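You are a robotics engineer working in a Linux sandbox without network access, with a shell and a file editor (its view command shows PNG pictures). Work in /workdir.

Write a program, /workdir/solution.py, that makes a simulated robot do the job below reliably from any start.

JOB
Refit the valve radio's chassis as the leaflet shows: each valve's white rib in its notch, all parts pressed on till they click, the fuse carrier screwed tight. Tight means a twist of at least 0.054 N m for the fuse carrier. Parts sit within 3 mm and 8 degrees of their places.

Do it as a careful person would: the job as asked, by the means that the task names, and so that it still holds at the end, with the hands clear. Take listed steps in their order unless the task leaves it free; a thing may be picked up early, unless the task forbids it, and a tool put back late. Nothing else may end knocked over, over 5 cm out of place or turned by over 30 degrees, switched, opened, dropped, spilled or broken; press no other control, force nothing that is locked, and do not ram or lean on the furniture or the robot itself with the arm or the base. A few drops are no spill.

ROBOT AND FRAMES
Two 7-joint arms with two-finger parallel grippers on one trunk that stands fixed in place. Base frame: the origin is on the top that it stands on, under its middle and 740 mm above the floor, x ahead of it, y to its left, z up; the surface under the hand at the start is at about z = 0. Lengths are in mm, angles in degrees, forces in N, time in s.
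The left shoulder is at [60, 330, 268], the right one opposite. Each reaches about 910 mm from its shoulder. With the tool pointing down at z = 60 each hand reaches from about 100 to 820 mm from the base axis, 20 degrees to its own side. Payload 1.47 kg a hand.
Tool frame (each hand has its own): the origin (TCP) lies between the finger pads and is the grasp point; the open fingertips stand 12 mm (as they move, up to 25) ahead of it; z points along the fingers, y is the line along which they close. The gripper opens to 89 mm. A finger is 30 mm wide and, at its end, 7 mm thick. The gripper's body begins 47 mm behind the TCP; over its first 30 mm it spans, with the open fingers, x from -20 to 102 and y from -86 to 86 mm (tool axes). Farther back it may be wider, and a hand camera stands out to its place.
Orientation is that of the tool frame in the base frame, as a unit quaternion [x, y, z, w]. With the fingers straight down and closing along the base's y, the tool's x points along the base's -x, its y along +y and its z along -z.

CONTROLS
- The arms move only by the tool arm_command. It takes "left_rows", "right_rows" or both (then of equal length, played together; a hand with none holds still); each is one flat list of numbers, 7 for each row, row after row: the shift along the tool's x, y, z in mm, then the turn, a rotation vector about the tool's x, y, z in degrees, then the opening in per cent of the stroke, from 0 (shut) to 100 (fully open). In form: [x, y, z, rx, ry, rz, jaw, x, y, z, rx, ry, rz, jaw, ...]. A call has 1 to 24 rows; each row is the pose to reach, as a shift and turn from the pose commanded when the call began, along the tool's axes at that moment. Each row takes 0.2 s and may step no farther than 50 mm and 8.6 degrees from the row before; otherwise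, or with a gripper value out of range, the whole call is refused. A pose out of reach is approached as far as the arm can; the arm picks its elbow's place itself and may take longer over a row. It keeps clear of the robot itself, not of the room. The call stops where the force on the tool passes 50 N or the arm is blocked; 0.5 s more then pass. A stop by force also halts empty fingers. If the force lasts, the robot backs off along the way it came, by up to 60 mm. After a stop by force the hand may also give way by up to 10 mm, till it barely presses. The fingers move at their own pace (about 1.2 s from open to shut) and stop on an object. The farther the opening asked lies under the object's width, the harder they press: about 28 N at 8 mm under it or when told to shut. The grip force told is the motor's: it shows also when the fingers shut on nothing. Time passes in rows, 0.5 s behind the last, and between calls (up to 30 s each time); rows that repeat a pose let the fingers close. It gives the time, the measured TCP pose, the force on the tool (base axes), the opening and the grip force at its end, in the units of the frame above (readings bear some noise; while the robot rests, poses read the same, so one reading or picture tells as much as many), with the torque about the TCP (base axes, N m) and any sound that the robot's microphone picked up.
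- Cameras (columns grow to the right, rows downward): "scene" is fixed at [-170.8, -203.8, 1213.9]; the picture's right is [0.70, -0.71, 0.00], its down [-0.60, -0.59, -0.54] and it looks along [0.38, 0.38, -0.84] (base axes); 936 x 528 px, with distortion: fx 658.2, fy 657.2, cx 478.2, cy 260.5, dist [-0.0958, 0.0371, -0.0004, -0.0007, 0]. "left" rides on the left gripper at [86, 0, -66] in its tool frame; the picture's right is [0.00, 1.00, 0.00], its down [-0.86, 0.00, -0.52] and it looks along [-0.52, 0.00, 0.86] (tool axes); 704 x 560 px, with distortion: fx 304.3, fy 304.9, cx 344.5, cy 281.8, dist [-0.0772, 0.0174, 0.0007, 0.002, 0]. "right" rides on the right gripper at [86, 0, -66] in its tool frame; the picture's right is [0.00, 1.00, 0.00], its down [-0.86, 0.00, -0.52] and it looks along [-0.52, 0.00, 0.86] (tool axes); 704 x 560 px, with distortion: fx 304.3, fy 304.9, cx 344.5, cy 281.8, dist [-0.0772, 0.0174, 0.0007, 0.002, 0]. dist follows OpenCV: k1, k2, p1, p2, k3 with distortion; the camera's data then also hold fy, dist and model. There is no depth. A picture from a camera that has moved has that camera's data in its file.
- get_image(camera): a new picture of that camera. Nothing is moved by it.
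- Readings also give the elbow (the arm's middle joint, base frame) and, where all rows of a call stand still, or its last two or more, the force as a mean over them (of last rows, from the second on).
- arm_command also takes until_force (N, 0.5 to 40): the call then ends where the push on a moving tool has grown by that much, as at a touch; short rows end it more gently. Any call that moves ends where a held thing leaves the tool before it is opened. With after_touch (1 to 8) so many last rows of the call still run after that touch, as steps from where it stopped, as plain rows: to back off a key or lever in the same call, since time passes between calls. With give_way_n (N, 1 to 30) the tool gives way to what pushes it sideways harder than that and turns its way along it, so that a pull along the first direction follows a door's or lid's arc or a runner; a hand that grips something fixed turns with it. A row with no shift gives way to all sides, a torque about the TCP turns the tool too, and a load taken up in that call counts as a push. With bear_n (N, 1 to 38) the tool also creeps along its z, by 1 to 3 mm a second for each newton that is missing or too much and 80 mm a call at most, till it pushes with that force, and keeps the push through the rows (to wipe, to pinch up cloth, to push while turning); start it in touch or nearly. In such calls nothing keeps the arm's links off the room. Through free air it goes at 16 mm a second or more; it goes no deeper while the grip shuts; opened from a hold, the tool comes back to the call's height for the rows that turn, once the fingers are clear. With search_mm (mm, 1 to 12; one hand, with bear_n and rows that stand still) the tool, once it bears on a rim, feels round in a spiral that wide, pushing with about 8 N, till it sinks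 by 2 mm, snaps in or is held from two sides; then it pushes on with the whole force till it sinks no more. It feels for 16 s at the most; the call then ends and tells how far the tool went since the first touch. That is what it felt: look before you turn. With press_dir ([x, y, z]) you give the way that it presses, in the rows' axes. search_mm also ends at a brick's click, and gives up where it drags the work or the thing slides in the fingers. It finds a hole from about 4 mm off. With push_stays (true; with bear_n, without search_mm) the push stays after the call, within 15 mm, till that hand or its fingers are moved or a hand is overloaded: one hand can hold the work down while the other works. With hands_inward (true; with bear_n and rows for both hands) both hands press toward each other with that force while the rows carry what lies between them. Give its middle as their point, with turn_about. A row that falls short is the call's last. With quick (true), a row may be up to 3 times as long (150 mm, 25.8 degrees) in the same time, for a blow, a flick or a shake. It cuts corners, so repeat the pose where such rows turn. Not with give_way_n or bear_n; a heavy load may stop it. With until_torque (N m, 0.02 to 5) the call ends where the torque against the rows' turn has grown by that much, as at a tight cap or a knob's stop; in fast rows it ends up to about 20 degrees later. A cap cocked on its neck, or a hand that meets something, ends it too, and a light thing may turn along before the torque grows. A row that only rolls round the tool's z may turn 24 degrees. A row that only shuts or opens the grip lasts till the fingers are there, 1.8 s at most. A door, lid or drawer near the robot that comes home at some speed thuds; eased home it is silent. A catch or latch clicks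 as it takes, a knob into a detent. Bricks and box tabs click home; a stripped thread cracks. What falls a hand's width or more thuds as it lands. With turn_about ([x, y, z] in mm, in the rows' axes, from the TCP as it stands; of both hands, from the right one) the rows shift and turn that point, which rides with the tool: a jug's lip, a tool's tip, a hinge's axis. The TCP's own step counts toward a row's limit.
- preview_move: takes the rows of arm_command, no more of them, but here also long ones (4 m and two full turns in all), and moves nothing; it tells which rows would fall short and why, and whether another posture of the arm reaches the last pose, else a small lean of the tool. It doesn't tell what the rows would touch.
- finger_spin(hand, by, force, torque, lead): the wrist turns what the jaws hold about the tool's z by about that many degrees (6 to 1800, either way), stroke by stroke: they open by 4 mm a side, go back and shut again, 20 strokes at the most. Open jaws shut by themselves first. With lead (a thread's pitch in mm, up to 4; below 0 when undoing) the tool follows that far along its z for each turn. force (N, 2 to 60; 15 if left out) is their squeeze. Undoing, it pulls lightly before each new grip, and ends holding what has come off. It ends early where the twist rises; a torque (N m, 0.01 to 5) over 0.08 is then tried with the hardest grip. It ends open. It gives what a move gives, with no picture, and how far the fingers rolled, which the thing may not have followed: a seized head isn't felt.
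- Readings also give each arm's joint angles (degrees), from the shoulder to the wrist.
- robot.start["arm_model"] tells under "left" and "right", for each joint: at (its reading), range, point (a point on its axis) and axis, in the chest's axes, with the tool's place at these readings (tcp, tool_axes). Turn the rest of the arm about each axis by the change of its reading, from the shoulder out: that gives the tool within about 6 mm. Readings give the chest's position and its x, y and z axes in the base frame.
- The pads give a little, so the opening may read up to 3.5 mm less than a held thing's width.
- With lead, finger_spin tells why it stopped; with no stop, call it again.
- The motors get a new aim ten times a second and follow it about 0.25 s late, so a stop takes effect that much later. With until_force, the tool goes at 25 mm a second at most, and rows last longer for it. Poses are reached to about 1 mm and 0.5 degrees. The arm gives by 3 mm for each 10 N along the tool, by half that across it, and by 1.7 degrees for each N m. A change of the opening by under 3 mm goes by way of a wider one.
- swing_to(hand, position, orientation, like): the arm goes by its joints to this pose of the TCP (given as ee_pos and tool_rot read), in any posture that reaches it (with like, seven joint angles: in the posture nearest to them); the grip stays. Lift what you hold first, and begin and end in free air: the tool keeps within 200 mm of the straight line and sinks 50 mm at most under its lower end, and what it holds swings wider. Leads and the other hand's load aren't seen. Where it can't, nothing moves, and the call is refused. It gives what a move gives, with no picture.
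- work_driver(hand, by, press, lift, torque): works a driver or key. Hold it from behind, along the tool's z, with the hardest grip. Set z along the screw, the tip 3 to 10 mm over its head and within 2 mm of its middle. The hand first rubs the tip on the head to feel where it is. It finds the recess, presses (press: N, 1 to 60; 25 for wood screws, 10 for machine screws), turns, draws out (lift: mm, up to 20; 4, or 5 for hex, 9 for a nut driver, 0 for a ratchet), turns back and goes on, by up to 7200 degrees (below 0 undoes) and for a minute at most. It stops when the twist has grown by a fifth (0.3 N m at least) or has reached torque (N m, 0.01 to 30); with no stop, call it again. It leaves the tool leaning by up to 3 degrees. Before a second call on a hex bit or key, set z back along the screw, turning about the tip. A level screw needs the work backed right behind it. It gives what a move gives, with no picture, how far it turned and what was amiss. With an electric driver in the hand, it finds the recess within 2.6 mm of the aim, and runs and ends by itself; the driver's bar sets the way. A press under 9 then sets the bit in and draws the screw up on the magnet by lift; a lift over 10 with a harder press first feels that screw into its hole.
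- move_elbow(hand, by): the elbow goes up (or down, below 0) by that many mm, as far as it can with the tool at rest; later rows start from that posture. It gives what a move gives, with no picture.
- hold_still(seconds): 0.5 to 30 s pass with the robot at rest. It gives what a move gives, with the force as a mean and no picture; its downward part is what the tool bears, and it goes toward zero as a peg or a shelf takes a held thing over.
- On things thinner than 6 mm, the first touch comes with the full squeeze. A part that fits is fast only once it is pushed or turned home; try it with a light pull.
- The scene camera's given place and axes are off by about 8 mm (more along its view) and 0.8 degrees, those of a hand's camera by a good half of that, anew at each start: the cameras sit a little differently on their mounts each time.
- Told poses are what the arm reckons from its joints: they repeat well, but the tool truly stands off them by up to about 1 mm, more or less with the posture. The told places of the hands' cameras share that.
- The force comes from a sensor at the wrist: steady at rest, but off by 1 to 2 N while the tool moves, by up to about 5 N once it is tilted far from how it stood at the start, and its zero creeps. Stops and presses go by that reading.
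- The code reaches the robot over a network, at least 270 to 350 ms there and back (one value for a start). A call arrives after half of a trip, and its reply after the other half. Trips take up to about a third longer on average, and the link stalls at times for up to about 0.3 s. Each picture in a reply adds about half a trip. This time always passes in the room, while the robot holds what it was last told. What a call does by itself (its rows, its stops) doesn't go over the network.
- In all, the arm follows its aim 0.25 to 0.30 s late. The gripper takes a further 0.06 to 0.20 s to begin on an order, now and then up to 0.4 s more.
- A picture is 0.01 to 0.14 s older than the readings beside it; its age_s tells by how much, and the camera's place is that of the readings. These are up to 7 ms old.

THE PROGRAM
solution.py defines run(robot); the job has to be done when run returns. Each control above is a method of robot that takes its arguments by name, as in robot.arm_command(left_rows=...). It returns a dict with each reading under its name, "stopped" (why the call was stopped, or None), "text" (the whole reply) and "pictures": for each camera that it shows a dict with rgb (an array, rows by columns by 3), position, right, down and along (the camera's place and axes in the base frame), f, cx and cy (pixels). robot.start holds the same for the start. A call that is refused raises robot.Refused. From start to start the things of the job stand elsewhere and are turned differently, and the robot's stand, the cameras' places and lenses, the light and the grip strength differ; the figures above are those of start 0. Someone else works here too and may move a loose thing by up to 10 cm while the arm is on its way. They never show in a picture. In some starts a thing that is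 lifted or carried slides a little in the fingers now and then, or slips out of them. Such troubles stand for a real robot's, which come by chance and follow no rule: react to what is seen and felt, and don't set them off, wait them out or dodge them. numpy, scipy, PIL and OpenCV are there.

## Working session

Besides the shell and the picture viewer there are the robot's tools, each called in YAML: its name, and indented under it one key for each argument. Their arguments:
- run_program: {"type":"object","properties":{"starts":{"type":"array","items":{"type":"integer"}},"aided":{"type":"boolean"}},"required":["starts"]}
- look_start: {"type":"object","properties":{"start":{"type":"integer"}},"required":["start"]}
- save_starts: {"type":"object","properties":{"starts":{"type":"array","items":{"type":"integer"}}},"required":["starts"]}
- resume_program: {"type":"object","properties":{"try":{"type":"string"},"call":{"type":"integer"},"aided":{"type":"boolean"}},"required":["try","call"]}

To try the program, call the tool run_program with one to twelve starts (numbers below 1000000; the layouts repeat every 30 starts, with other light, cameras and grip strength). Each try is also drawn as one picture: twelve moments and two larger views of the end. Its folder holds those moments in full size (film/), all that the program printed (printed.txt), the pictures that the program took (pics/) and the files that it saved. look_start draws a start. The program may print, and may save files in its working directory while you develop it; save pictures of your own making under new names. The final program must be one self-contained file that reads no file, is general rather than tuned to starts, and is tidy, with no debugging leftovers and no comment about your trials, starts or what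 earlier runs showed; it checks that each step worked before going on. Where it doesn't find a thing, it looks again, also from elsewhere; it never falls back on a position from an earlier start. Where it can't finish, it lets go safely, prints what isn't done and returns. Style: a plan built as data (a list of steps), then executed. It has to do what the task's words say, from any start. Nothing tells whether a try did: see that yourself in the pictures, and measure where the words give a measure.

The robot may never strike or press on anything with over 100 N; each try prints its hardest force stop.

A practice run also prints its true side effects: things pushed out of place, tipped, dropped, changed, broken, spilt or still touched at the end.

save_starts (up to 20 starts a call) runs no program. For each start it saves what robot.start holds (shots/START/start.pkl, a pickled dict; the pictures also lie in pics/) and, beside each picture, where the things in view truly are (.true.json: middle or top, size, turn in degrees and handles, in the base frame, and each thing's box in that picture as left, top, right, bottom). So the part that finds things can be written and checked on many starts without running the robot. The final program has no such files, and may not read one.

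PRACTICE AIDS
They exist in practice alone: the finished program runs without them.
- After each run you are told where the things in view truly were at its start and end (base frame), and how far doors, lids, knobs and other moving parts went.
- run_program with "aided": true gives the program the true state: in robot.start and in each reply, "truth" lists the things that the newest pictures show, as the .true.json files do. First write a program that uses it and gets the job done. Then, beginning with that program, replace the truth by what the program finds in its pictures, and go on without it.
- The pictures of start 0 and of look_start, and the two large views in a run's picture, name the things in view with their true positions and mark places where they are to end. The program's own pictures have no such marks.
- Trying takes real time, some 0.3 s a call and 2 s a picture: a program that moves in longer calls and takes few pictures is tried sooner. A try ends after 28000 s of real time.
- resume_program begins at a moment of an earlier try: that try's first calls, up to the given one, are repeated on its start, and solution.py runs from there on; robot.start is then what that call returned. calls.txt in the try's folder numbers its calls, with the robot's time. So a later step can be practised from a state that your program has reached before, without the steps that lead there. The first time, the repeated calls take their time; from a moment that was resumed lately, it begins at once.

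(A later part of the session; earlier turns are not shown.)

```bash
cd /workdir; f(){ sed -E 's/stopped in row [0-9]+ \((left|right) hand\): //g; s/the force on the tool changed by as much as was asked; the commanded pose now lies on the row.s line, as far along as the tool got/TOUCH/g; s/; the commanded pose is now the measured one//g; s/it sank and bears again, or is held from two sides/SANK/g' $1 | cut -c1-420; }; f runs/007_start38/log.txt | grep -v -E '^[0-9]+ arm_c \{\} .* (0\.[0-9]|2[0-9]\.[0-9]) *$' ; for s in 2 3 7; do echo; f runs/007_start$s/log.txt | cut -c1-250; done; f runs/007_start68/log.txt | grep -i -E 'stop|refus|block|force|reach' | cut -c1-300
```

```text
1 swing {} r 6.1 [350.0, -450.1, 399.9] F [-0.1, 0.3, -0.2] M [-0.04, -0.02, 0.0] o 88.8 0.0  
   dt 6.1 from [  74.  -43.  -44.  130.  -28.   84. -138.] want [-21. -30.  -1. 116.  -0.  94. 128.] got [-22. -30.  -1. 116.  -0.  93. 128.]
== pick coil
2 swing {} l 11.1 [292.1, 494.4, 170.2] F [0.0, 0.3, 0.7] M [-0.05, 0.0, 0.0] o 88.8 0.2  
   dt 5.0 from [  61.  -24.  -23.  124.   -9.   78. -138.] want [-37. -34.   1. 157.   1.  57.  64.] got [-37. -34.   1. 157.   1.  57.  64.]
== put coil (0, 0)
REFUSED swing_to it found no way there; nothing moved
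   want [ 53. -16. -27. 138. 172. -56.   2.]
9 arm_c {'until_force': 4} l 24.8 [277.8, 248.4, 102.1] F [0.0, 0.5, 0.3] M [-0.08, 0.0, 0.0] o 21.1 27.7 TOUCH TOUCH
   touch 102.1 expect 105 seat 87
10 arm_c {'bear_n': 12, 'search_mm': 3} l 27.5 [277.2, 248.5, 87.6] F [0.6, 0.7, 0.9] M [-0.06, 0.05, 0.0] o 21.1 27.9 SANK the left tool went since the first touch: [-0.4, 0.1, -0.7] | heard: snap | SANK
11 arm_c {'bear_n': 8} l 29.6 [277.2, 248.5, 87.5] F [-2.1, 1.5, 6.6] M [0.01, 0.1, -0.02] o 21.1 27.8  
12 arm_c {'bear_n': 14} l 31.6 [277.3, 248.5, 87.5] F [-6.1, 3.3, 15.7] M [0.01, 0.21, -0.02] o 21.1 26.9  
13 arm_c {'bear_n': 20} l 33.6 [277.3, 248.5, 87.4] F [-8.9, 4.7, 21.9] M [-0.03, 0.24, -0.02] o 21.1 28.1  
14 arm_c {'bear_n': 28} l 35.6 [278.2, 247.7, 84.5] F [-11.0, 4.3, 28.8] M [0.01, 0.24, -0.01] o 21.1 28.7  
15 arm_c {} l 37.3 [278.2, 247.7, 84.2] F [0.0, 0.1, 0.3] M [-0.02, 0.0, 0.01] o 32.4 0.1  heard: pop
== pick fuse
18 swing {} l 44.0 [468.1, 408.5, 169.6] F [-0.2, 0.1, 0.2] M [-0.02, -0.02, 0.01] o 32.4 0.1  
   dt 3.1 from [-17. -58.  29. 157.  25.  79. 144.] want [-13.  -6.   2. 134.   0.  52.  34.] got [-13.  -6.   2. 134.   0.  52.  34.]
== put fuse (0, 0)
24 swing {} l 55.2 [416.0, -46.1, 189.8] F [-0.7, 0.6, 0.5] M [-0.09, -0.08, 0.0] o 18.7 28.3  
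   dt 2.5 from [-12.  -8.   2. 132.   0.  56.  34.] want [ 50.  11.  -4. 110.   1.  59. -44.] got [ 50.  11.  -3. 110.   1.  59. -44.]
26 arm_c {'until_force': 4} l 59.1 [416.1, -45.9, 131.8] F [0.1, 0.9, 0.4] M [-0.09, 0.02, 0.01] o 18.7 27.8 TOUCH TOUCH
   touch 131.8 expect 134 seat 124
27 arm_c {'bear_n': 12, 'search_mm': 3} l 69.2 [416.0, -45.4, 124.9] F [-0.2, 0.8, 1.0] M [-0.06, 0.05, 0.02] o 18.7 27.7 SANK the left tool went since the first touch: [0.1, 0.6, -0.3] | SANK
28 arm_c {'bear_n': 8} l 71.2 [416.0, -45.4, 124.8] F [-3.1, 3.9, 8.4] M [-0.01, 0.13, -0.01] o 18.7 28.0  
29 arm_c {'bear_n': 14} l 73.2 [416.1, -45.4, 124.8] F [-5.0, 5.6, 13.6] M [0.07, 0.21, 0.0] o 18.7 27.9  
30 arm_c {'bear_n': 20} l 75.3 [416.1, -45.4, 124.8] F [-7.3, 8.2, 19.0] M [0.1, 0.25, 0.0] o 18.7 28.1  
31 arm_c {'bear_n': 28} l 77.3 [416.2, -45.7, 122.8] F [-10.4, 11.3, 26.5] M [0.1, 0.28, 0.03] o 18.7 28.1  
32 finge {'by': 360, 'force': 15, 'torque': 0.07, 'lead': 1.0} l 101.0 [416.6, -46.3, 116.9] F [0.2, 0.5, 0.2] M [-0.09, 0.04, 0.01] o 28.3 0.0 the twist at the wrist rose to the torque asked for fingers rolled: 151.0 | strokes: 4 | stopped: the twist at the wrist rose to the torque asked for
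33 finge {'by': 360, 'force': 15, 'torque': 0.07, 'lead': 1.0} l 112.7 [416.5, -46.4, 116.8] F [-0.2, 0.2, 0.5] M [-0.04, -0.03, 0.01] o 28.3 0.0 the twist at the wrist rose to the torque asked for fingers rolled: 0.0 | strokes: 2 | stopped: the twist at the wrist rose to the torque asked for
34 finge {'by': 360, 'force': 15, 'torque': 0.07, 'lead': 1.0} l 124.4 [416.5, -46.4, 116.7] F [0.1, 0.7, 0.1] M [-0.11, 0.02, 0.01] o 28.3 0.1 the twist at the wrist rose to the torque asked for fingers rolled: 0.0 | strokes: 2 | stopped: the twist at the wrist rose to the torque asked for
== pick red
38 swing {} l 131.9 [292.6, 430.0, 169.8] F [0.5, 0.4, 0.5] M [-0.06, 0.07, 0.01] o 30.7 0.0  
   dt 2.6 from [ 22.  10.  26. 108.  -4.  63. -13.] want [-24. -42.   1. 162.   1.  60.  60.] got [-24. -42.   1. 162.   1.  60.  60.]
== put red (0, 0)
44 swing {} l 145.2 [351.6, 235.1, 190.2] F [0.1, 0.8, 0.2] M [-0.13, 0.02, 0.01] o 28.8 28.2  
   dt 5.4 from [-25. -44.   1. 160.   1.  64.  60.] want [  18.  -30.    0.  151.    0.   59. -162.] got [  19.  -30.   -1.  151.   -0.   59. -161.]
46 arm_c {'until_force': 4} l 149.1 [351.4, 235.2, 118.4] F [-0.3, 0.6, 0.4] M [-0.08, -0.02, 0.01] o 28.8 27.6 TOUCH TOUCH
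   touch 118.4 expect 121 seat 111
47 arm_c {'bear_n': 12, 'search_mm': 3} l 151.2 [351.2, 235.1, 110.8] F [-0.1, 0.8, 0.7] M [-0.12, -0.03, 0.02] o 28.8 27.8 SANK the left tool went since the first touch: [-0.4, 0.0, -0.8] | heard: snap | SANK
48 arm_c {'bear_n': 8} l 153.3 [351.3, 235.1, 110.8] F [-2.6, 1.7, 5.6] M [-0.12, 0.04, 0.01] o 28.8 27.6  
49 arm_c {'bear_n': 14} l 155.3 [351.3, 235.1, 110.8] F [-6.4, 3.2, 13.0] M [-0.12, 0.13, 0.02] o 28.8 28.6  
50 arm_c {'bear_n': 20} l 157.3 [351.4, 235.1, 110.8] F [-10.0, 4.5, 20.7] M [-0.11, 0.21, 0.05] o 28.8 27.7  
51 arm_c {'bear_n': 28} l 159.4 [351.5, 235.0, 110.7] F [-13.4, 5.4, 27.8] M [-0.03, 0.29, 0.05] o 28.8 27.8  
== pick silver
55 swing {} l 168.5 [381.5, 337.0, 169.7] F [-0.1, 0.4, 0.0] M [-0.06, -0.01, 0.01] o 41.3 0.1  
   dt 3.9 from [  20.  -32.   -2.  148.   -1.   65. -160.] want [ -3. -25.   2. 151.   1.  54. -12.] got [ -4. -25.   3. 151.   2.  54. -12.]
== put silver (0, 1.5)
61 swing {} l 180.2 [414.7, 173.5, 189.5] F [0.1, 0.5, -0.4] M [-0.08, 0.02, 0.02] o 32.9 27.8  
   dt 3.8 from [ -4. -27.   2. 149.   1.  58. -12.] want [  25.  -13.   -1.  137.   -0.   56. -156.] got [  28.  -13.   -4.  137.   -1.   56. -155.]
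63 arm_c {'until_force': 4} l 184.4 [414.4, 172.3, 129.0] F [-1.4, -2.2, -0.7] M [-0.03, 0.02, 0.06] o 32.9 28.2 TOUCH heard: snap | TOUCH
   touch 129.0 expect 139 seat 129
64 arm_c {'bear_n': 8} l 186.4 [414.5, 172.3, 129.0] F [-5.5, -0.4, 8.3] M [0.05, 0.19, 0.03] o 32.9 27.3  
65 arm_c {'bear_n': 14} l 188.5 [414.5, 172.2, 129.0] F [-8.6, 1.0, 14.9] M [0.09, 0.27, 0.06] o 32.9 27.6  
66 arm_c {'bear_n': 20} l 190.5 [414.5, 172.2, 129.0] F [-10.9, 2.2, 19.3] M [0.08, 0.28, 0.06] o 32.9 27.6  
67 arm_c {'bear_n': 28} l 192.5 [414.6, 172.2, 128.9] F [-15.7, 4.5, 28.2] M [0.05, 0.35, -0.01] o 32.9 28.2  
== pick can
71 swing {} l 205.2 [181.5, -162.4, 169.4] F [-0.3, 0.5, 0.2] M [-0.08, -0.04, 0.02] o 45.1 0.0  
   dt 7.2 from [  28.  -15.   -4.  134.   -1.   61. -155.] want [ 77.  10.  -0. 114.   0.  56. 166.] got [ 75.  11.   1. 114.  -0.  56. 166.]
== put can (0, 0)
77 swing {} l 220.5 [351.9, 234.7, 224.9] F [0.2, 0.5, -0.1] M [-0.09, 0.04, 0.01] o 39.1 27.9  
   dt 7.4 from [ 77.   9.  -1. 112.   0.  59. 166.] want [  18.  -32.    0.  147.    0.   66. -162.] got [  18.  -32.    0.  147.    0.   66. -162.]
79 arm_c {'until_force': 4} l 227.1 [352.4, 235.1, 109.2] F [-0.4, 0.6, 0.8] M [-0.07, 0.01, 0.02] o 39.1 28.4 TOUCH TOUCH
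   touch 109.2 expect 185 seat 109
80 arm_c {'bear_n': 8} l 229.2 [352.5, 235.0, 109.2] F [-4.0, 1.8, 8.2] M [-0.02, 0.07, 0.02] o 39.1 27.5  
81 arm_c {'bear_n': 14} l 231.2 [352.6, 235.0, 109.2] F [-6.4, 2.6, 13.2] M [-0.01, 0.14, 0.01] o 39.1 27.1  
82 arm_c {'bear_n': 20} l 233.2 [353.9, 234.8, 104.2] F [-3.6, 4.7, 16.1] M [0.02, 0.13, -0.03] o 39.1 27.9  
83 arm_c {'bear_n': 28} l 235.2 [355.8, 234.8, 87.5] F [0.0, 3.2, 16.4] M [-0.01, 0.05, -0.04] o 39.1 27.3  

1 swing {} r 6.2 [350.2, -450.1, 400.5] F [0.0, -0.1, 0.1] M [0.02, -0.01, 0.0] o 88.8 0.0  
   dt 6.2 from [  38.  -11.    0.  109.    0.   83. -141.] want [-21. -30.  -1. 116.  -0.  94. 128.] got [-23. -29.   1. 116.   0.  94. 127.]
== try 180 0
REFUSED swing_to it found no way there; nothing moved
   want [  16.  -41.  -12.  156.  171.  -65. -162.]
== try 180 -15
2 swing {} l 11.4 [178.0, 345.0, 200.3] F [-0.5, -0.7, 0.4] M [0.09, -0.09, -0.02] o 88.8 0.1  
   dt 5.2 from [  77.  -40.  -42.  120.  -26.   92. -139.] want [  29.  -27.  -27.  149.  171.  -70. -162.] got [  32.  -28.  -28.  150.  171.  -70. -160.]
preview_move every row is in reach
4 arm_c {} l 13.8 [177.7, 345.2, 134.8] F [-0.6, -0.5, 0.5] M [0.06, -0.11, 0.0] o 44.8 0.0  
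      [45.3, -22.1, -43.0, 155.2, 166.5, -57.1, -157.2] [33.1, 408.2, 553.9]
5 arm_c {} l 15.0 [177.7, 345.4, 200.1] F [-0.6, -0.6, 0.3] M [0.09, -0.08, -0.01] o 44.8 0.1  
      [49.8, -34.3, -39.4, 150.3, 164.8, -72.2, -147.9] [1.0, 451.8, 533.0]
== try 90 0
REFUSED swing_to it found no way there; nothing moved
   want [ -31.  -41.   12.  156. -171.  -65.   72.]
== try -90 0
REFUSED swing_to it found no way there; nothing moved
   want [ -31.  -41.   12.  156. -171.  -65. -108.]
== try 130 0
REFUSED swing_to it found no way there; nothing moved
   want [ -31.  -41.   12.  156. -171.  -65.  112.]
== try 180 -25
REFUSED swing_to it found no way there; nothing moved
   want [ -7. -51.  -0. 160.  -0.  96.  -0.]

1 swing {} r 6.5 [350.3, -449.8, 399.8] F [0.1, -0.3, 0.2] M [0.05, 0.01, 0.0] o 88.8 0.1  
   dt 6.5 from [ 102.  -36.  -86.  103.  -37.   82. -156.] want [-21. -30.  -1. 116.  -0.  94. 128.] got [-22. -30.  -0. 116.  -0.  93. 128.]
== try 180 0
REFUSED swing_to it found no way there; nothing moved
   want [ -38.  -38.  -12.  154.  172.  -64. -164.]
== try 180 -15
2 swing {} l 11.3 [124.8, 443.4, 200.5] F [0.0, 0.2, 0.2] M [-0.03, -0.01, -0.01] o 88.8 0.1  
   dt 4.8 from [  43.  -16.    5.  111.    1.   86. -132.] want [ -24.  -24.  -27.  147.  172.  -69. -164.] got [ -20.  -25.  -30.  147.  171.  -70. -162.]
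preview_move every row is in reach
4 arm_c {} l 13.3 [125.0, 443.2, 135.4] F [0.0, 0.1, 0.5] M [0.0, -0.01, 0.0] o 44.3 0.0  
      [-6.7, -19.5, -44.9, 153.0, 167.5, -56.7, -159.7] [-7.1, 359.1, 557.0]
5 arm_c {} l 14.6 [124.9, 443.3, 200.6] F [-0.3, 0.7, 0.2] M [-0.09, -0.05, 0.02] o 44.3 0.1  
      [1.3, -33.5, -43.4, 148.3, 163.5, -72.1, -147.0] [-69.1, 368.9, 533.1]
== try 90 0
REFUSED swing_to it found no way there; nothing moved
   want [ -82.  -38.   12.  154. -172.  -64.   74.]
== try -90 0
REFUSED swing_to it found no way there; nothing moved
   want [ -82.  -38.   12.  154. -172.  -64. -106.]
== try 130 0
REFUSED swing_to it found no way there; nothing moved
   want [ -82.  -38.   12.  154. -172.  -64.  114.]
== try 180 -25
REFUSED swing_to it found no way there; nothing moved
   want [-60. -48.  -0. 158.  -0.  94.  -0.]

1 swing {} r 6.2 [349.7, -449.6, 399.6] F [-0.1, 0.1, -0.1] M [-0.02, -0.01, 0.01] o 88.8 0.0  
   dt 6.2 from [  86.  -25.  -52.  120.  -20.   76. -139.] want [-21. -30.  -1. 116.  -0.  94. 128.] got [-21. -30.  -1. 116.  -0.  93. 128.]
== try 180 0
2 swing {} l 11.6 [-14.2, 447.7, 199.7] F [0.0, 0.1, -0.1] M [-0.02, 0.0, 0.01] o 88.8 0.1  
   dt 5.4 from [  39.  -16.  -15.  127.   -4.   68. -154.] want [-100.  -36.  -13.  153.  171.  -63. -164.] got [ -92.  -38.  -17.  153.  168.  -64. -158.]
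preview_move every row is in reach
4 arm_c {} l 13.8 [-13.7, 447.3, 135.2] F [-0.1, 0.0, -0.1] M [-0.01, -0.01, 0.0] o 44.9 0.1  
      [-80.4, -34.0, -26.5, 161.1, 161.3, -51.7, -149.0] [16.0, 211.1, 537.1]
5 arm_c {} l 15.0 [-14.3, 447.5, 200.0] F [-0.1, -0.1, -0.3] M [0.01, -0.03, 0.01] o 44.9 0.0  
      [-73.1, -42.8, -26.4, 154.2, 160.6, -66.8, -143.2] [-9.9, 178.8, 514.9]
== try 180 -15
REFUSED swing_to it found no way there; nothing moved
   want [-161.  -22.   30.  146. -172.  -69.  164.]
== try 90 0
REFUSED swing_to it found no way there; nothing moved
   want [-145.  -36.   13.  153. -171.  -63.   74.]
== try -90 0
REFUSED swing_to it found no way there; nothing moved
   want [-145.  -36.   13.  153. -171.  -63. -106.]
== try 130 0
REFUSED swing_to it found no way there; nothing moved
   want [-145.  -36.   13.  153. -171.  -63.  114.]
== try 180 -25
REFUSED swing_to it found no way there; nothing moved
   want [-122.  -45.   -0.  157.   -0.   93.   -0.]
42 arm_c {} r 98.0 [335.1, -127.5, 78.0] F [0.3, 0.1, 2.3] M [-0.03, 0.02, 0.0] o 19.2 0.1 the force on the tool passed its limit at 50 N (the readings are from after the stop) stops so far: 1, the hardest at 50 N | the force on the tool passed its limit at 50 N (the readings are from after the stop
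43 arm_c {} r 100.2 [337.0, -126.0, 77.8] F [-1.3, -0.7, 5.7] M [-0.02, 0.04, 0.0] o 18.9 0.1 the force on the tool passed its limit at 54 N (the readings are from after the stop) stops so far: 2, the hardest at 54 N | the force on the tool passed its limit at 54 N (the readings are from after the s
44 arm_c {} r 101.8 [335.0, -127.2, 52.7] F [1.6, -0.1, 5.9] M [0.07, 0.04, 0.01] o 50.8 3.3  stops so far: 2, the hardest at 54 N
45 arm_c {} r 103.2 [334.8, -127.4, 84.9] F [0.4, 0.6, 0.7] M [-0.08, 0.08, 0.02] o 46.8 0.5 the held thing left the tool stops so far: 2, the hardest at 54 N | the held thing left the tool
46 arm_c {} l 104.5 [399.5, 149.9, 369.8] F [0.1, 0.1, -0.2] M [-0.03, 0.01, -0.01] o 88.7 0.1  stops so far: 2, the hardest at 54 N
47 swing {} r 106.6 [358.8, -261.1, 170.1] F [0.2, 0.1, 0.1] M [-0.03, 0.03, 0.0] o 46.8 0.1  stops so far: 2, the hardest at 54 N
48 arm_c {} r 108.0 [359.3, -260.8, 140.1] F [0.3, 0.1, 0.4] M [-0.02, 0.06, 0.0] o 54.2 0.0  stops so far: 2, the hardest at 54 N
49 arm_c {} r 109.9 [358.4, -261.1, 79.1] F [-0.1, 0.1, 0.1] M [-0.02, 0.0, 0.01] o 54.2 0.1  stops so far: 2, the hardest at 54 N
50 arm_c {} r 111.5 [358.2, -260.9, 64.3] F [0.1, 0.2, 0.6] M [-0.03, 0.01, 0.01] o 54.2 0.1  stops so far: 2, the hardest at 54 N
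51 arm_c {} r 113.2 [358.3, -260.9, 64.6] F [0.3, 0.2, 0.9] M [-0.03, 0.01, 0.01] o 38.8 26.7  stops so far: 2, the hardest at 54 N
52 arm_c {} r 114.9 [358.6, -260.9, 190.1] F [0.3, 0.1, 0.1] M [-0.01, 0.05, 0.0] o 38.8 26.1  stops so far: 2, the hardest at 54 N
53 swing {} r 116.8 [400.0, -119.4, 329.9] F [0.1, 0.2, 0.3] M [-0.03, 0.03, 0.0] o 38.8 26.2  stops so far: 2, the hardest at 54 N
54 arm_c {} l 119.3 [398.9, -49.7, 299.6] F [-0.2, 0.0, 0.0] M [0.0, -0.02, 0.02] o 88.7 0.1  stops so far: 2, the hardest at 54 N
55 arm_c {} l 122.2 [399.3, 149.9, 369.1] F [0.1, 0.3, -0.4] M [-0.07, 0.01, -0.03] o 88.7 0.0  stops so far: 2, the hardest at 54 N
56 swing {} r 124.2 [358.9, -261.0, 169.7] F [-0.2, -0.1, 0.1] M [0.02, -0.03, 0.01] o 38.8 27.1  stops so far: 2, the hardest at 54 N
57 arm_c {} r 125.8 [358.1, -261.1, 71.7] F [-0.1, 0.5, 0.1] M [-0.06, 0.0, 0.01] o 38.8 26.8  stops so far: 2, the hardest at 54 N
58 arm_c {} r 127.2 [359.3, -261.1, 64.5] F [0.1, 0.2, 0.4] M [-0.03, 0.0, 0.0] o 38.8 26.9  stops so far: 2, the hardest at 54 N
59 arm_c {} r 128.8 [359.2, -261.1, 64.4] F [0.1, 0.4, 0.5] M [-0.06, 0.02, 0.0] o 54.9 0.1  stops so far: 2, the hardest at 54 N
60 arm_c {} r 130.5 [358.7, -261.4, 199.7] F [0.0, 0.1, 0.0] M [-0.01, 0.0, -0.01] o 54.9 0.0  stops so far: 2, the hardest at 54 N
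61 arm_c {} l 131.6 [399.5, 149.7, 369.5] F [0.1, 0.2, -0.3] M [-0.06, 0.0, -0.01] o 88.7 0.1  stops so far: 2, the hardest at 54 N
62 swing {} r 134.1 [436.6, -117.6, 169.7] F [0.0, 0.3, 0.3] M [-0.05, 0.0, 0.01] o 54.9 0.1  stops so far: 2, the hardest at 54 N
63 arm_c {} r 136.4 [437.3, -117.4, 139.8] F [-0.1, 0.2, 0.2] M [-0.02, -0.02, 0.0] o 40.9 0.1  stops so far: 2, the hardest at 54 N
64 arm_c {} r 138.7 [437.0, -117.5, 73.1] F [-0.1, 0.6, 0.1] M [-0.09, -0.01, 0.0] o 40.9 0.1  stops so far: 2, the hardest at 54 N
65 arm_c {} r 140.2 [436.6, -116.9, 57.7] F [0.2, 0.4, 0.4] M [-0.05, 0.03, 0.01] o 40.9 0.2  stops so far: 2, the hardest at 54 N
66 arm_c {} r 141.9 [436.6, -117.0, 57.9] F [0.0, 0.4, 0.4] M [-0.04, 0.0, 0.0] o 24.8 26.8  stops so far: 2, the hardest at 54 N
67 arm_c {} r 143.6 [436.6, -117.3, 189.8] F [-0.3, 0.4, -0.2] M [-0.07, -0.03, 0.01] o 24.8 26.6  stops so far: 2, the hardest at 54 N
68 swing {} r 145.2 [400.0, -120.2, 329.9] F [0.0, 0.3, -0.4] M [-0.05, 0.0, 0.01] o 24.8 27.4  stops so far: 2, the hardest at 54 N
69 arm_c {} l 147.7 [399.0, -49.9, 299.5] F [0.0, 0.3, -0.3] M [-0.06, -0.01, -0.01] o 88.7 0.0  stops so far: 2, the hardest at 54 N
70 arm_c {} l 150.6 [399.3, 150.3, 369.5] F [0.0, 0.4, -0.4] M [-0.07, -0.01, -0.01] o 88.7 0.0  stops so far: 2, the hardest at 54 N
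71 swing {} r 152.2 [436.7, -117.4, 169.2] F [-0.3, 0.5, -0.3] M [-0.08, -0.04, 0.01] o 24.8 27.2  stops so far: 2, the hardest at 54 N
72 arm_c {} r 153.7 [437.1, -117.7, 66.0] F [0.0, 0.5, -0.1] M [-0.07, 0.01, 0.0] o 24.8 26.7  stops so far: 2, the hardest at 54 N
73 arm_c {} r 155.3 [437.2, -117.4, 58.3] F [-0.2, 0.5, -0.1] M [-0.07, -0.02, 0.01] o 24.8 26.7  stops so far: 2, the hardest at 54 N
74 arm_c {} r 156.8 [437.3, -117.3, 58.5] F [0.0, 0.7, 0.1] M [-0.09, 0.0, 0.01] o 40.3 0.1  stops so far: 2, the hardest at 54 N
75 arm_c {} r 158.6 [436.6, -117.6, 199.8] F [0.0, 0.3, 0.2] M [-0.05, 0.01, 0.02] o 40.3 0.1  stops so far: 2, the hardest at 54 N
```

```bash
cd /workdir; sed -n '/pick filter/,/^42/p' runs/007_start68/log.txt | cut -c1-150; python3 - <<'E'
import cv2,numpy as np
d='runs/007_start68/'
f=lambda n:cv2.resize(cv2.imread(d+n+'.png')[40:400,172:512][::-1,::-1],None,fx=1.4,fy=1.4,interpolation=cv2.INTER_CUBIC)
g=lambda n:cv2.resize(cv2.imread(d+n+'.png')[100:460,172:512][::-1,::-1],None,fx=1.4,fy=1.4,interpolation=cv2.INTER_CUBIC)
im=np.vstack([np.hstack([g(n) for n in ('g90_100','g90_50','g0_40','g-90_40')]),np.hstack([g(n) for n in ('hknob','hfilter','hcan','hcap')])])
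cv2.imwrite('pics/t.png',(255*(im/255.)**.7).astype('u1'))
E
```

```text
== pick filter
32 swing {} r 78.5 [334.5, -127.8, 170.2] F [0.1, 0.0, 0.0] M [0.01, 0.0, 0.0] o 41.9 0.0  
   dt 2.0 from [  27.  -47.   -3.  160.   -2.   67. -154.] want [  35.  -21.    1.  148.    0.   53. -114.] got [  35.  -21.    1.  148.    1.   53. -
33 arm_c {} r 80.1 [333.5, -128.2, 139.9] F [0.0, 0.3, 0.3] M [-0.03, -0.01, 0.01] o 46.8 0.2  
34 arm_c {} r 82.0 [334.5, -128.2, 73.5] F [-4.7, -3.6, 18.1] M [-0.47, 0.37, -0.02] o 49.3 5.5  
35 arm_c {} r 84.0 [334.9, -127.3, 53.8] F [-0.1, -1.4, 5.2] M [0.01, -0.02, 0.02] o 50.8 2.5  
36 arm_c {} r 85.5 [335.1, -127.2, 53.9] F [-0.6, 0.3, 5.3] M [-0.03, 0.04, 0.01] o 48.0 18.7  
37 arm_c {} r 87.0 [335.5, -127.3, 85.3] F [0.0, 0.3, 0.8] M [-0.01, -0.02, 0.02] o 19.5 0.0 stopped in row 3 (right hand): the held thing left the to
38 swing {} r 89.1 [400.4, -119.8, 329.7] F [0.1, 0.2, 0.2] M [-0.03, 0.01, 0.0] o 19.2 0.1  
   dt 2.1 from [  35.  -10.    1.  154.    0.   35. -114.] want [  33.  -15.   -1.  116.   -0.   79. -148.] got [  36.  -15.   -4.  116.   -1.   79. -
39 arm_c {} l 91.7 [399.1, -50.9, 299.4] F [-0.2, 0.0, -0.3] M [-0.04, -0.01, 0.02] o 88.7 0.0  
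40 arm_c {} l 94.5 [399.1, 150.1, 369.6] F [0.3, 0.0, -0.2] M [-0.01, 0.02, -0.05] o 88.7 0.1  
41 swing {} r 96.3 [333.9, -128.4, 169.8] F [0.1, 0.2, 0.3] M [-0.02, 0.02, 0.02] o 19.2 0.0  
   dt 1.8 from [  36.  -15.   -4.  116.   -1.   79. -148.] want [  35.  -21.    1.  148.    0.   53. -114.] got [  34.  -21.    3.  148.    1.   53. -
42 arm_c {} r 98.0 [335.1, -127.5, 78.0] F [0.3, 0.1, 2.3] M [-0.03, 0.02, 0.0] o 19.2 0.1 stopped in row 3 (right hand): the force on the tool passed
```

View /workdir/pics/t.png

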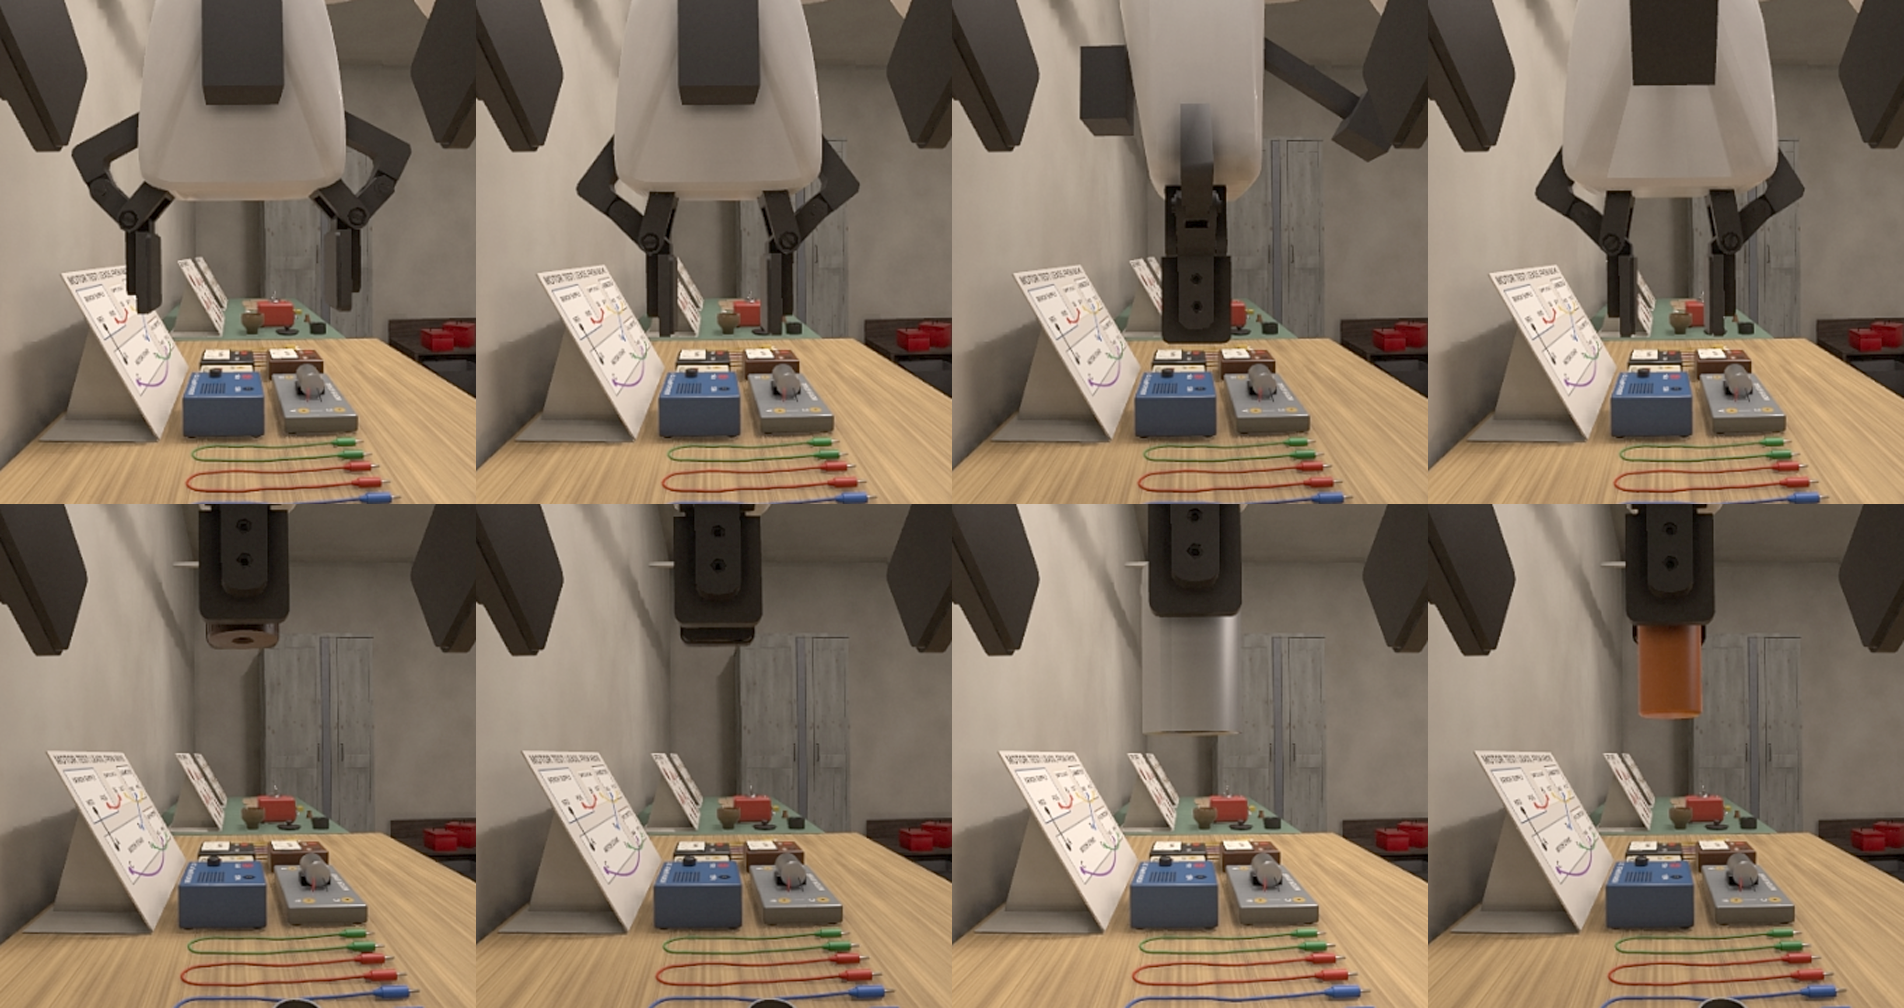

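```bash
cd /workdir; ls; ls dev runs; cat dev/lib0.py; cat dev/kin.py
```

```text
dev
pics
runs
shots
solution.py
start0
dev:
ba.py
ba8.pkl
e1.py
e2.py
e3.py
e4.py
fitc.py
kin.py
lib0.py
orth.py

runs:
002_start1
004_start8
005_start8
006_start1
006_start15
006_start8
006_start9
007_start2
007_start3
007_start38
007_start68
007_start7
007_start8
import numpy as np, cv2, pickle, math
from scipy.spatial.transform import Rotation as Rot
DOWN=np.diag([-1.,1,-1])
def rz(a): return Rot.from_euler('z',a,degrees=True).as_matrix()
def ry(a): return Rot.from_euler('y',a,degrees=True).as_matrix()
def rx(a): return Rot.from_euler('x',a,degrees=True).as_matrix()
class B:
    def __init__(s,robot):
        s.r=robot; s.last=robot.start; s.jaw={'left':100,'right':100}; s.n=0
        s.cmd={h:s.pose(h) for h in s.jaw}
    def pose(s,h): return np.array(s.last[h+'_ee_pos'],float),Rot.from_quat(s.last[h+'_tool_rot']).as_matrix()
    def go(s,h,p,R=None,jaw=None,step=40,astep=8,hold=0,**kw):
        p=np.array(p,float)
        if jaw is not None: s.jaw[h]=jaw
        while True:
            p0,R0=s.cmd[h]
            if R is None: R=R0
            d=R0.T@(p-p0); rv=Rot.from_matrix(R0.T@R).as_rotvec(degrees=True)
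            n=max(1,int(np.ceil(max(np.linalg.norm(d)/step,np.linalg.norm(rv)/astep))))
            m=min(n,24-hold); rows=[]
            for i in list(range(1,m+1))+[m]*hold: rows+=[*(d*i/n),*(rv*i/n),s.jaw[h]]
            s.last=s.r.arm_command(**{h+'_rows':[float(x) for x in rows]},**kw)
            s.cmd[h]=(p0+R0@d*m/n,R0@Rot.from_rotvec(rv*m/n,degrees=True).as_matrix())
            if s.last['stopped'] or np.linalg.norm(s.pose(h)[0]-s.cmd[h][0])>8:
                print('STOP',s.last['text']); s.cmd[h]=s.pose(h); break
            if m==n: break
        return s.last
    def shot(s,h,name):
        r=s.r.get_image(camera=h); pic=r['pictures'][h]
        pic=dict(pic); pic['tcp']=s.pose(h) if h!='scene' else None; pic['truth']=r.get('truth')
        pickle.dump(pic,open(name+'.pkl','wb'))
        cv2.imwrite(name+'.png',pic['rgb'][:,:,::-1])
        return r
    def camto(s,h,c,R,**kw):
        return s.go(h,np.array(c)-R@np.array([86,0,-66.]),R,**kw)
import numpy as np
SHOULDER={'left':np.array([60,330,268.]),'right':np.array([60,-330,268.])}
SIGN={'left':np.array([-1,1,-1,1,-1,1,-1.]),'right':np.ones(7)}
LOW=np.array([-175,-116,-175,-3,-175,-95,-175.]); HIGH=np.array([175,118,175,181,175,178,175.])
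def turn(axis,deg):
    a=np.radians(np.asarray(deg,float)); c,s=np.cos(a),np.sin(a); i,j=(axis+1)%3,(axis+2)%3
    R=np.zeros(a.shape+(3,3)); R[...,axis,axis]=1; R[...,i,i]=R[...,j,j]=c; R[...,j,i]=s; R[...,i,j]=-s
    return R
LINKS=[((0,0,0),0),((0,0,0),-90),((0,-293,0),90),((52.5,0,0),90),((77.5,-342.5,0),90),((0,0,0),90),((76,97,0),-90)]
def fk(h,q):
    q=np.asarray(q,float)*SIGN[h]*[1,1,1,-1,1,1,1]+[0,0,0,180,0,0,0]; R=np.eye(3); p=SHOULDER[h]; P=[];RR=[]
    for i,(o,t) in enumerate(LINKS):
        p=p+R@np.array(o,float); R=R@turn(0,t)@turn(2,q[...,i]); P.append(np.broadcast_to(p,q.shape[:-1]+(3,))); RR.append(R)
    P.append(p+150*R[...,2]); RR.append(R)
    return np.stack(P,-2),np.stack(RR,-3)
def unit(v): return v/np.maximum(np.linalg.norm(v,axis=-1,keepdims=True),1e-9)
def ik(h,p,R,q7):
    R6=R@turn(2,-q7*SIGN[h][6])@turn(0,90); d=p-150*R[...,2]-R6@np.array([76,97,0.])-SHOULDER[h]
    a,b=np.hypot(293,52.5),np.hypot(342.5,77.5); L=np.linalg.norm(d,axis=-1)
    with np.errstate(invalid='ignore',divide='ignore'):
        q4=np.degrees(np.arctan2(293,52.5)+np.arctan2(342.5,77.5)-np.arccos((L*L-a*a-b*b)/(2*a*b)))
        R4=turn(0,90)@turn(2,q4); u3=unit(np.array([52.5,0,293])+R4@np.array([77.5,-342.5,0])); a5=-R4[...,1]
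        cb=(a5*u3).sum(-1); n3=a5-cb[...,None]*u3; sb=np.linalg.norm(n3,axis=-1); n3=unit(n3)
        u=unit(d); a6=R6[...,2]; c=(a6*u).sum(-1); e=unit(a6-c[...,None]*u); k=-cb/sb*c/np.sqrt(1-c*c); out=[]
        for s in (1,-1):
            n=k[...,None]*e+s*np.sqrt(1-k*k)[...,None]*np.cross(u,e)
            R3=np.stack([u,n,np.cross(u,n)],-1)@np.stack([u3,n3,np.cross(u3,n3)],-2)
            M=np.swapaxes(R3@R4@turn(0,90),-1,-2)@R6
            q5=np.degrees(np.arctan2(M[...,0,2],-M[...,1,2])); q6=np.degrees(np.arctan2(M[...,2,0],M[...,2,1]))
            for f in (1,-1):
                q1=np.degrees(np.arctan2(f*R3[...,1,2],f*R3[...,0,2])); q3=np.degrees(np.arctan2(f*R3[...,2,1],-f*R3[...,2,0])); q2=f*np.degrees(np.arccos(R3[...,2,2].clip(-1,1)))
                out.append(np.stack([q1,q2,q3,180-q4,q5,q6,q7*SIGN[h][6]+0*q1],-1)*SIGN[h])
    return np.stack(out,-2)
if __name__=='__main__':
    import pickle,json
    from scipy.spatial.transform import Rotation as Rot
    np.set_printoptions(precision=1,suppress=True,linewidth=150)
    for s in (0,1):
        d=pickle.load(open(f'shots/{s}/start.pkl','rb'))
        for h in SHOULDER:
            q=np.array(d[h+'_joint angles']); P,R=fk(h,q); print(P[7]-d[h+'_ee_pos'],P[3]-d[h+'_elbow'],Rot.from_matrix(R[7]).as_quat(),q); print(ik(h,P[7],R[7],q[6]))
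```

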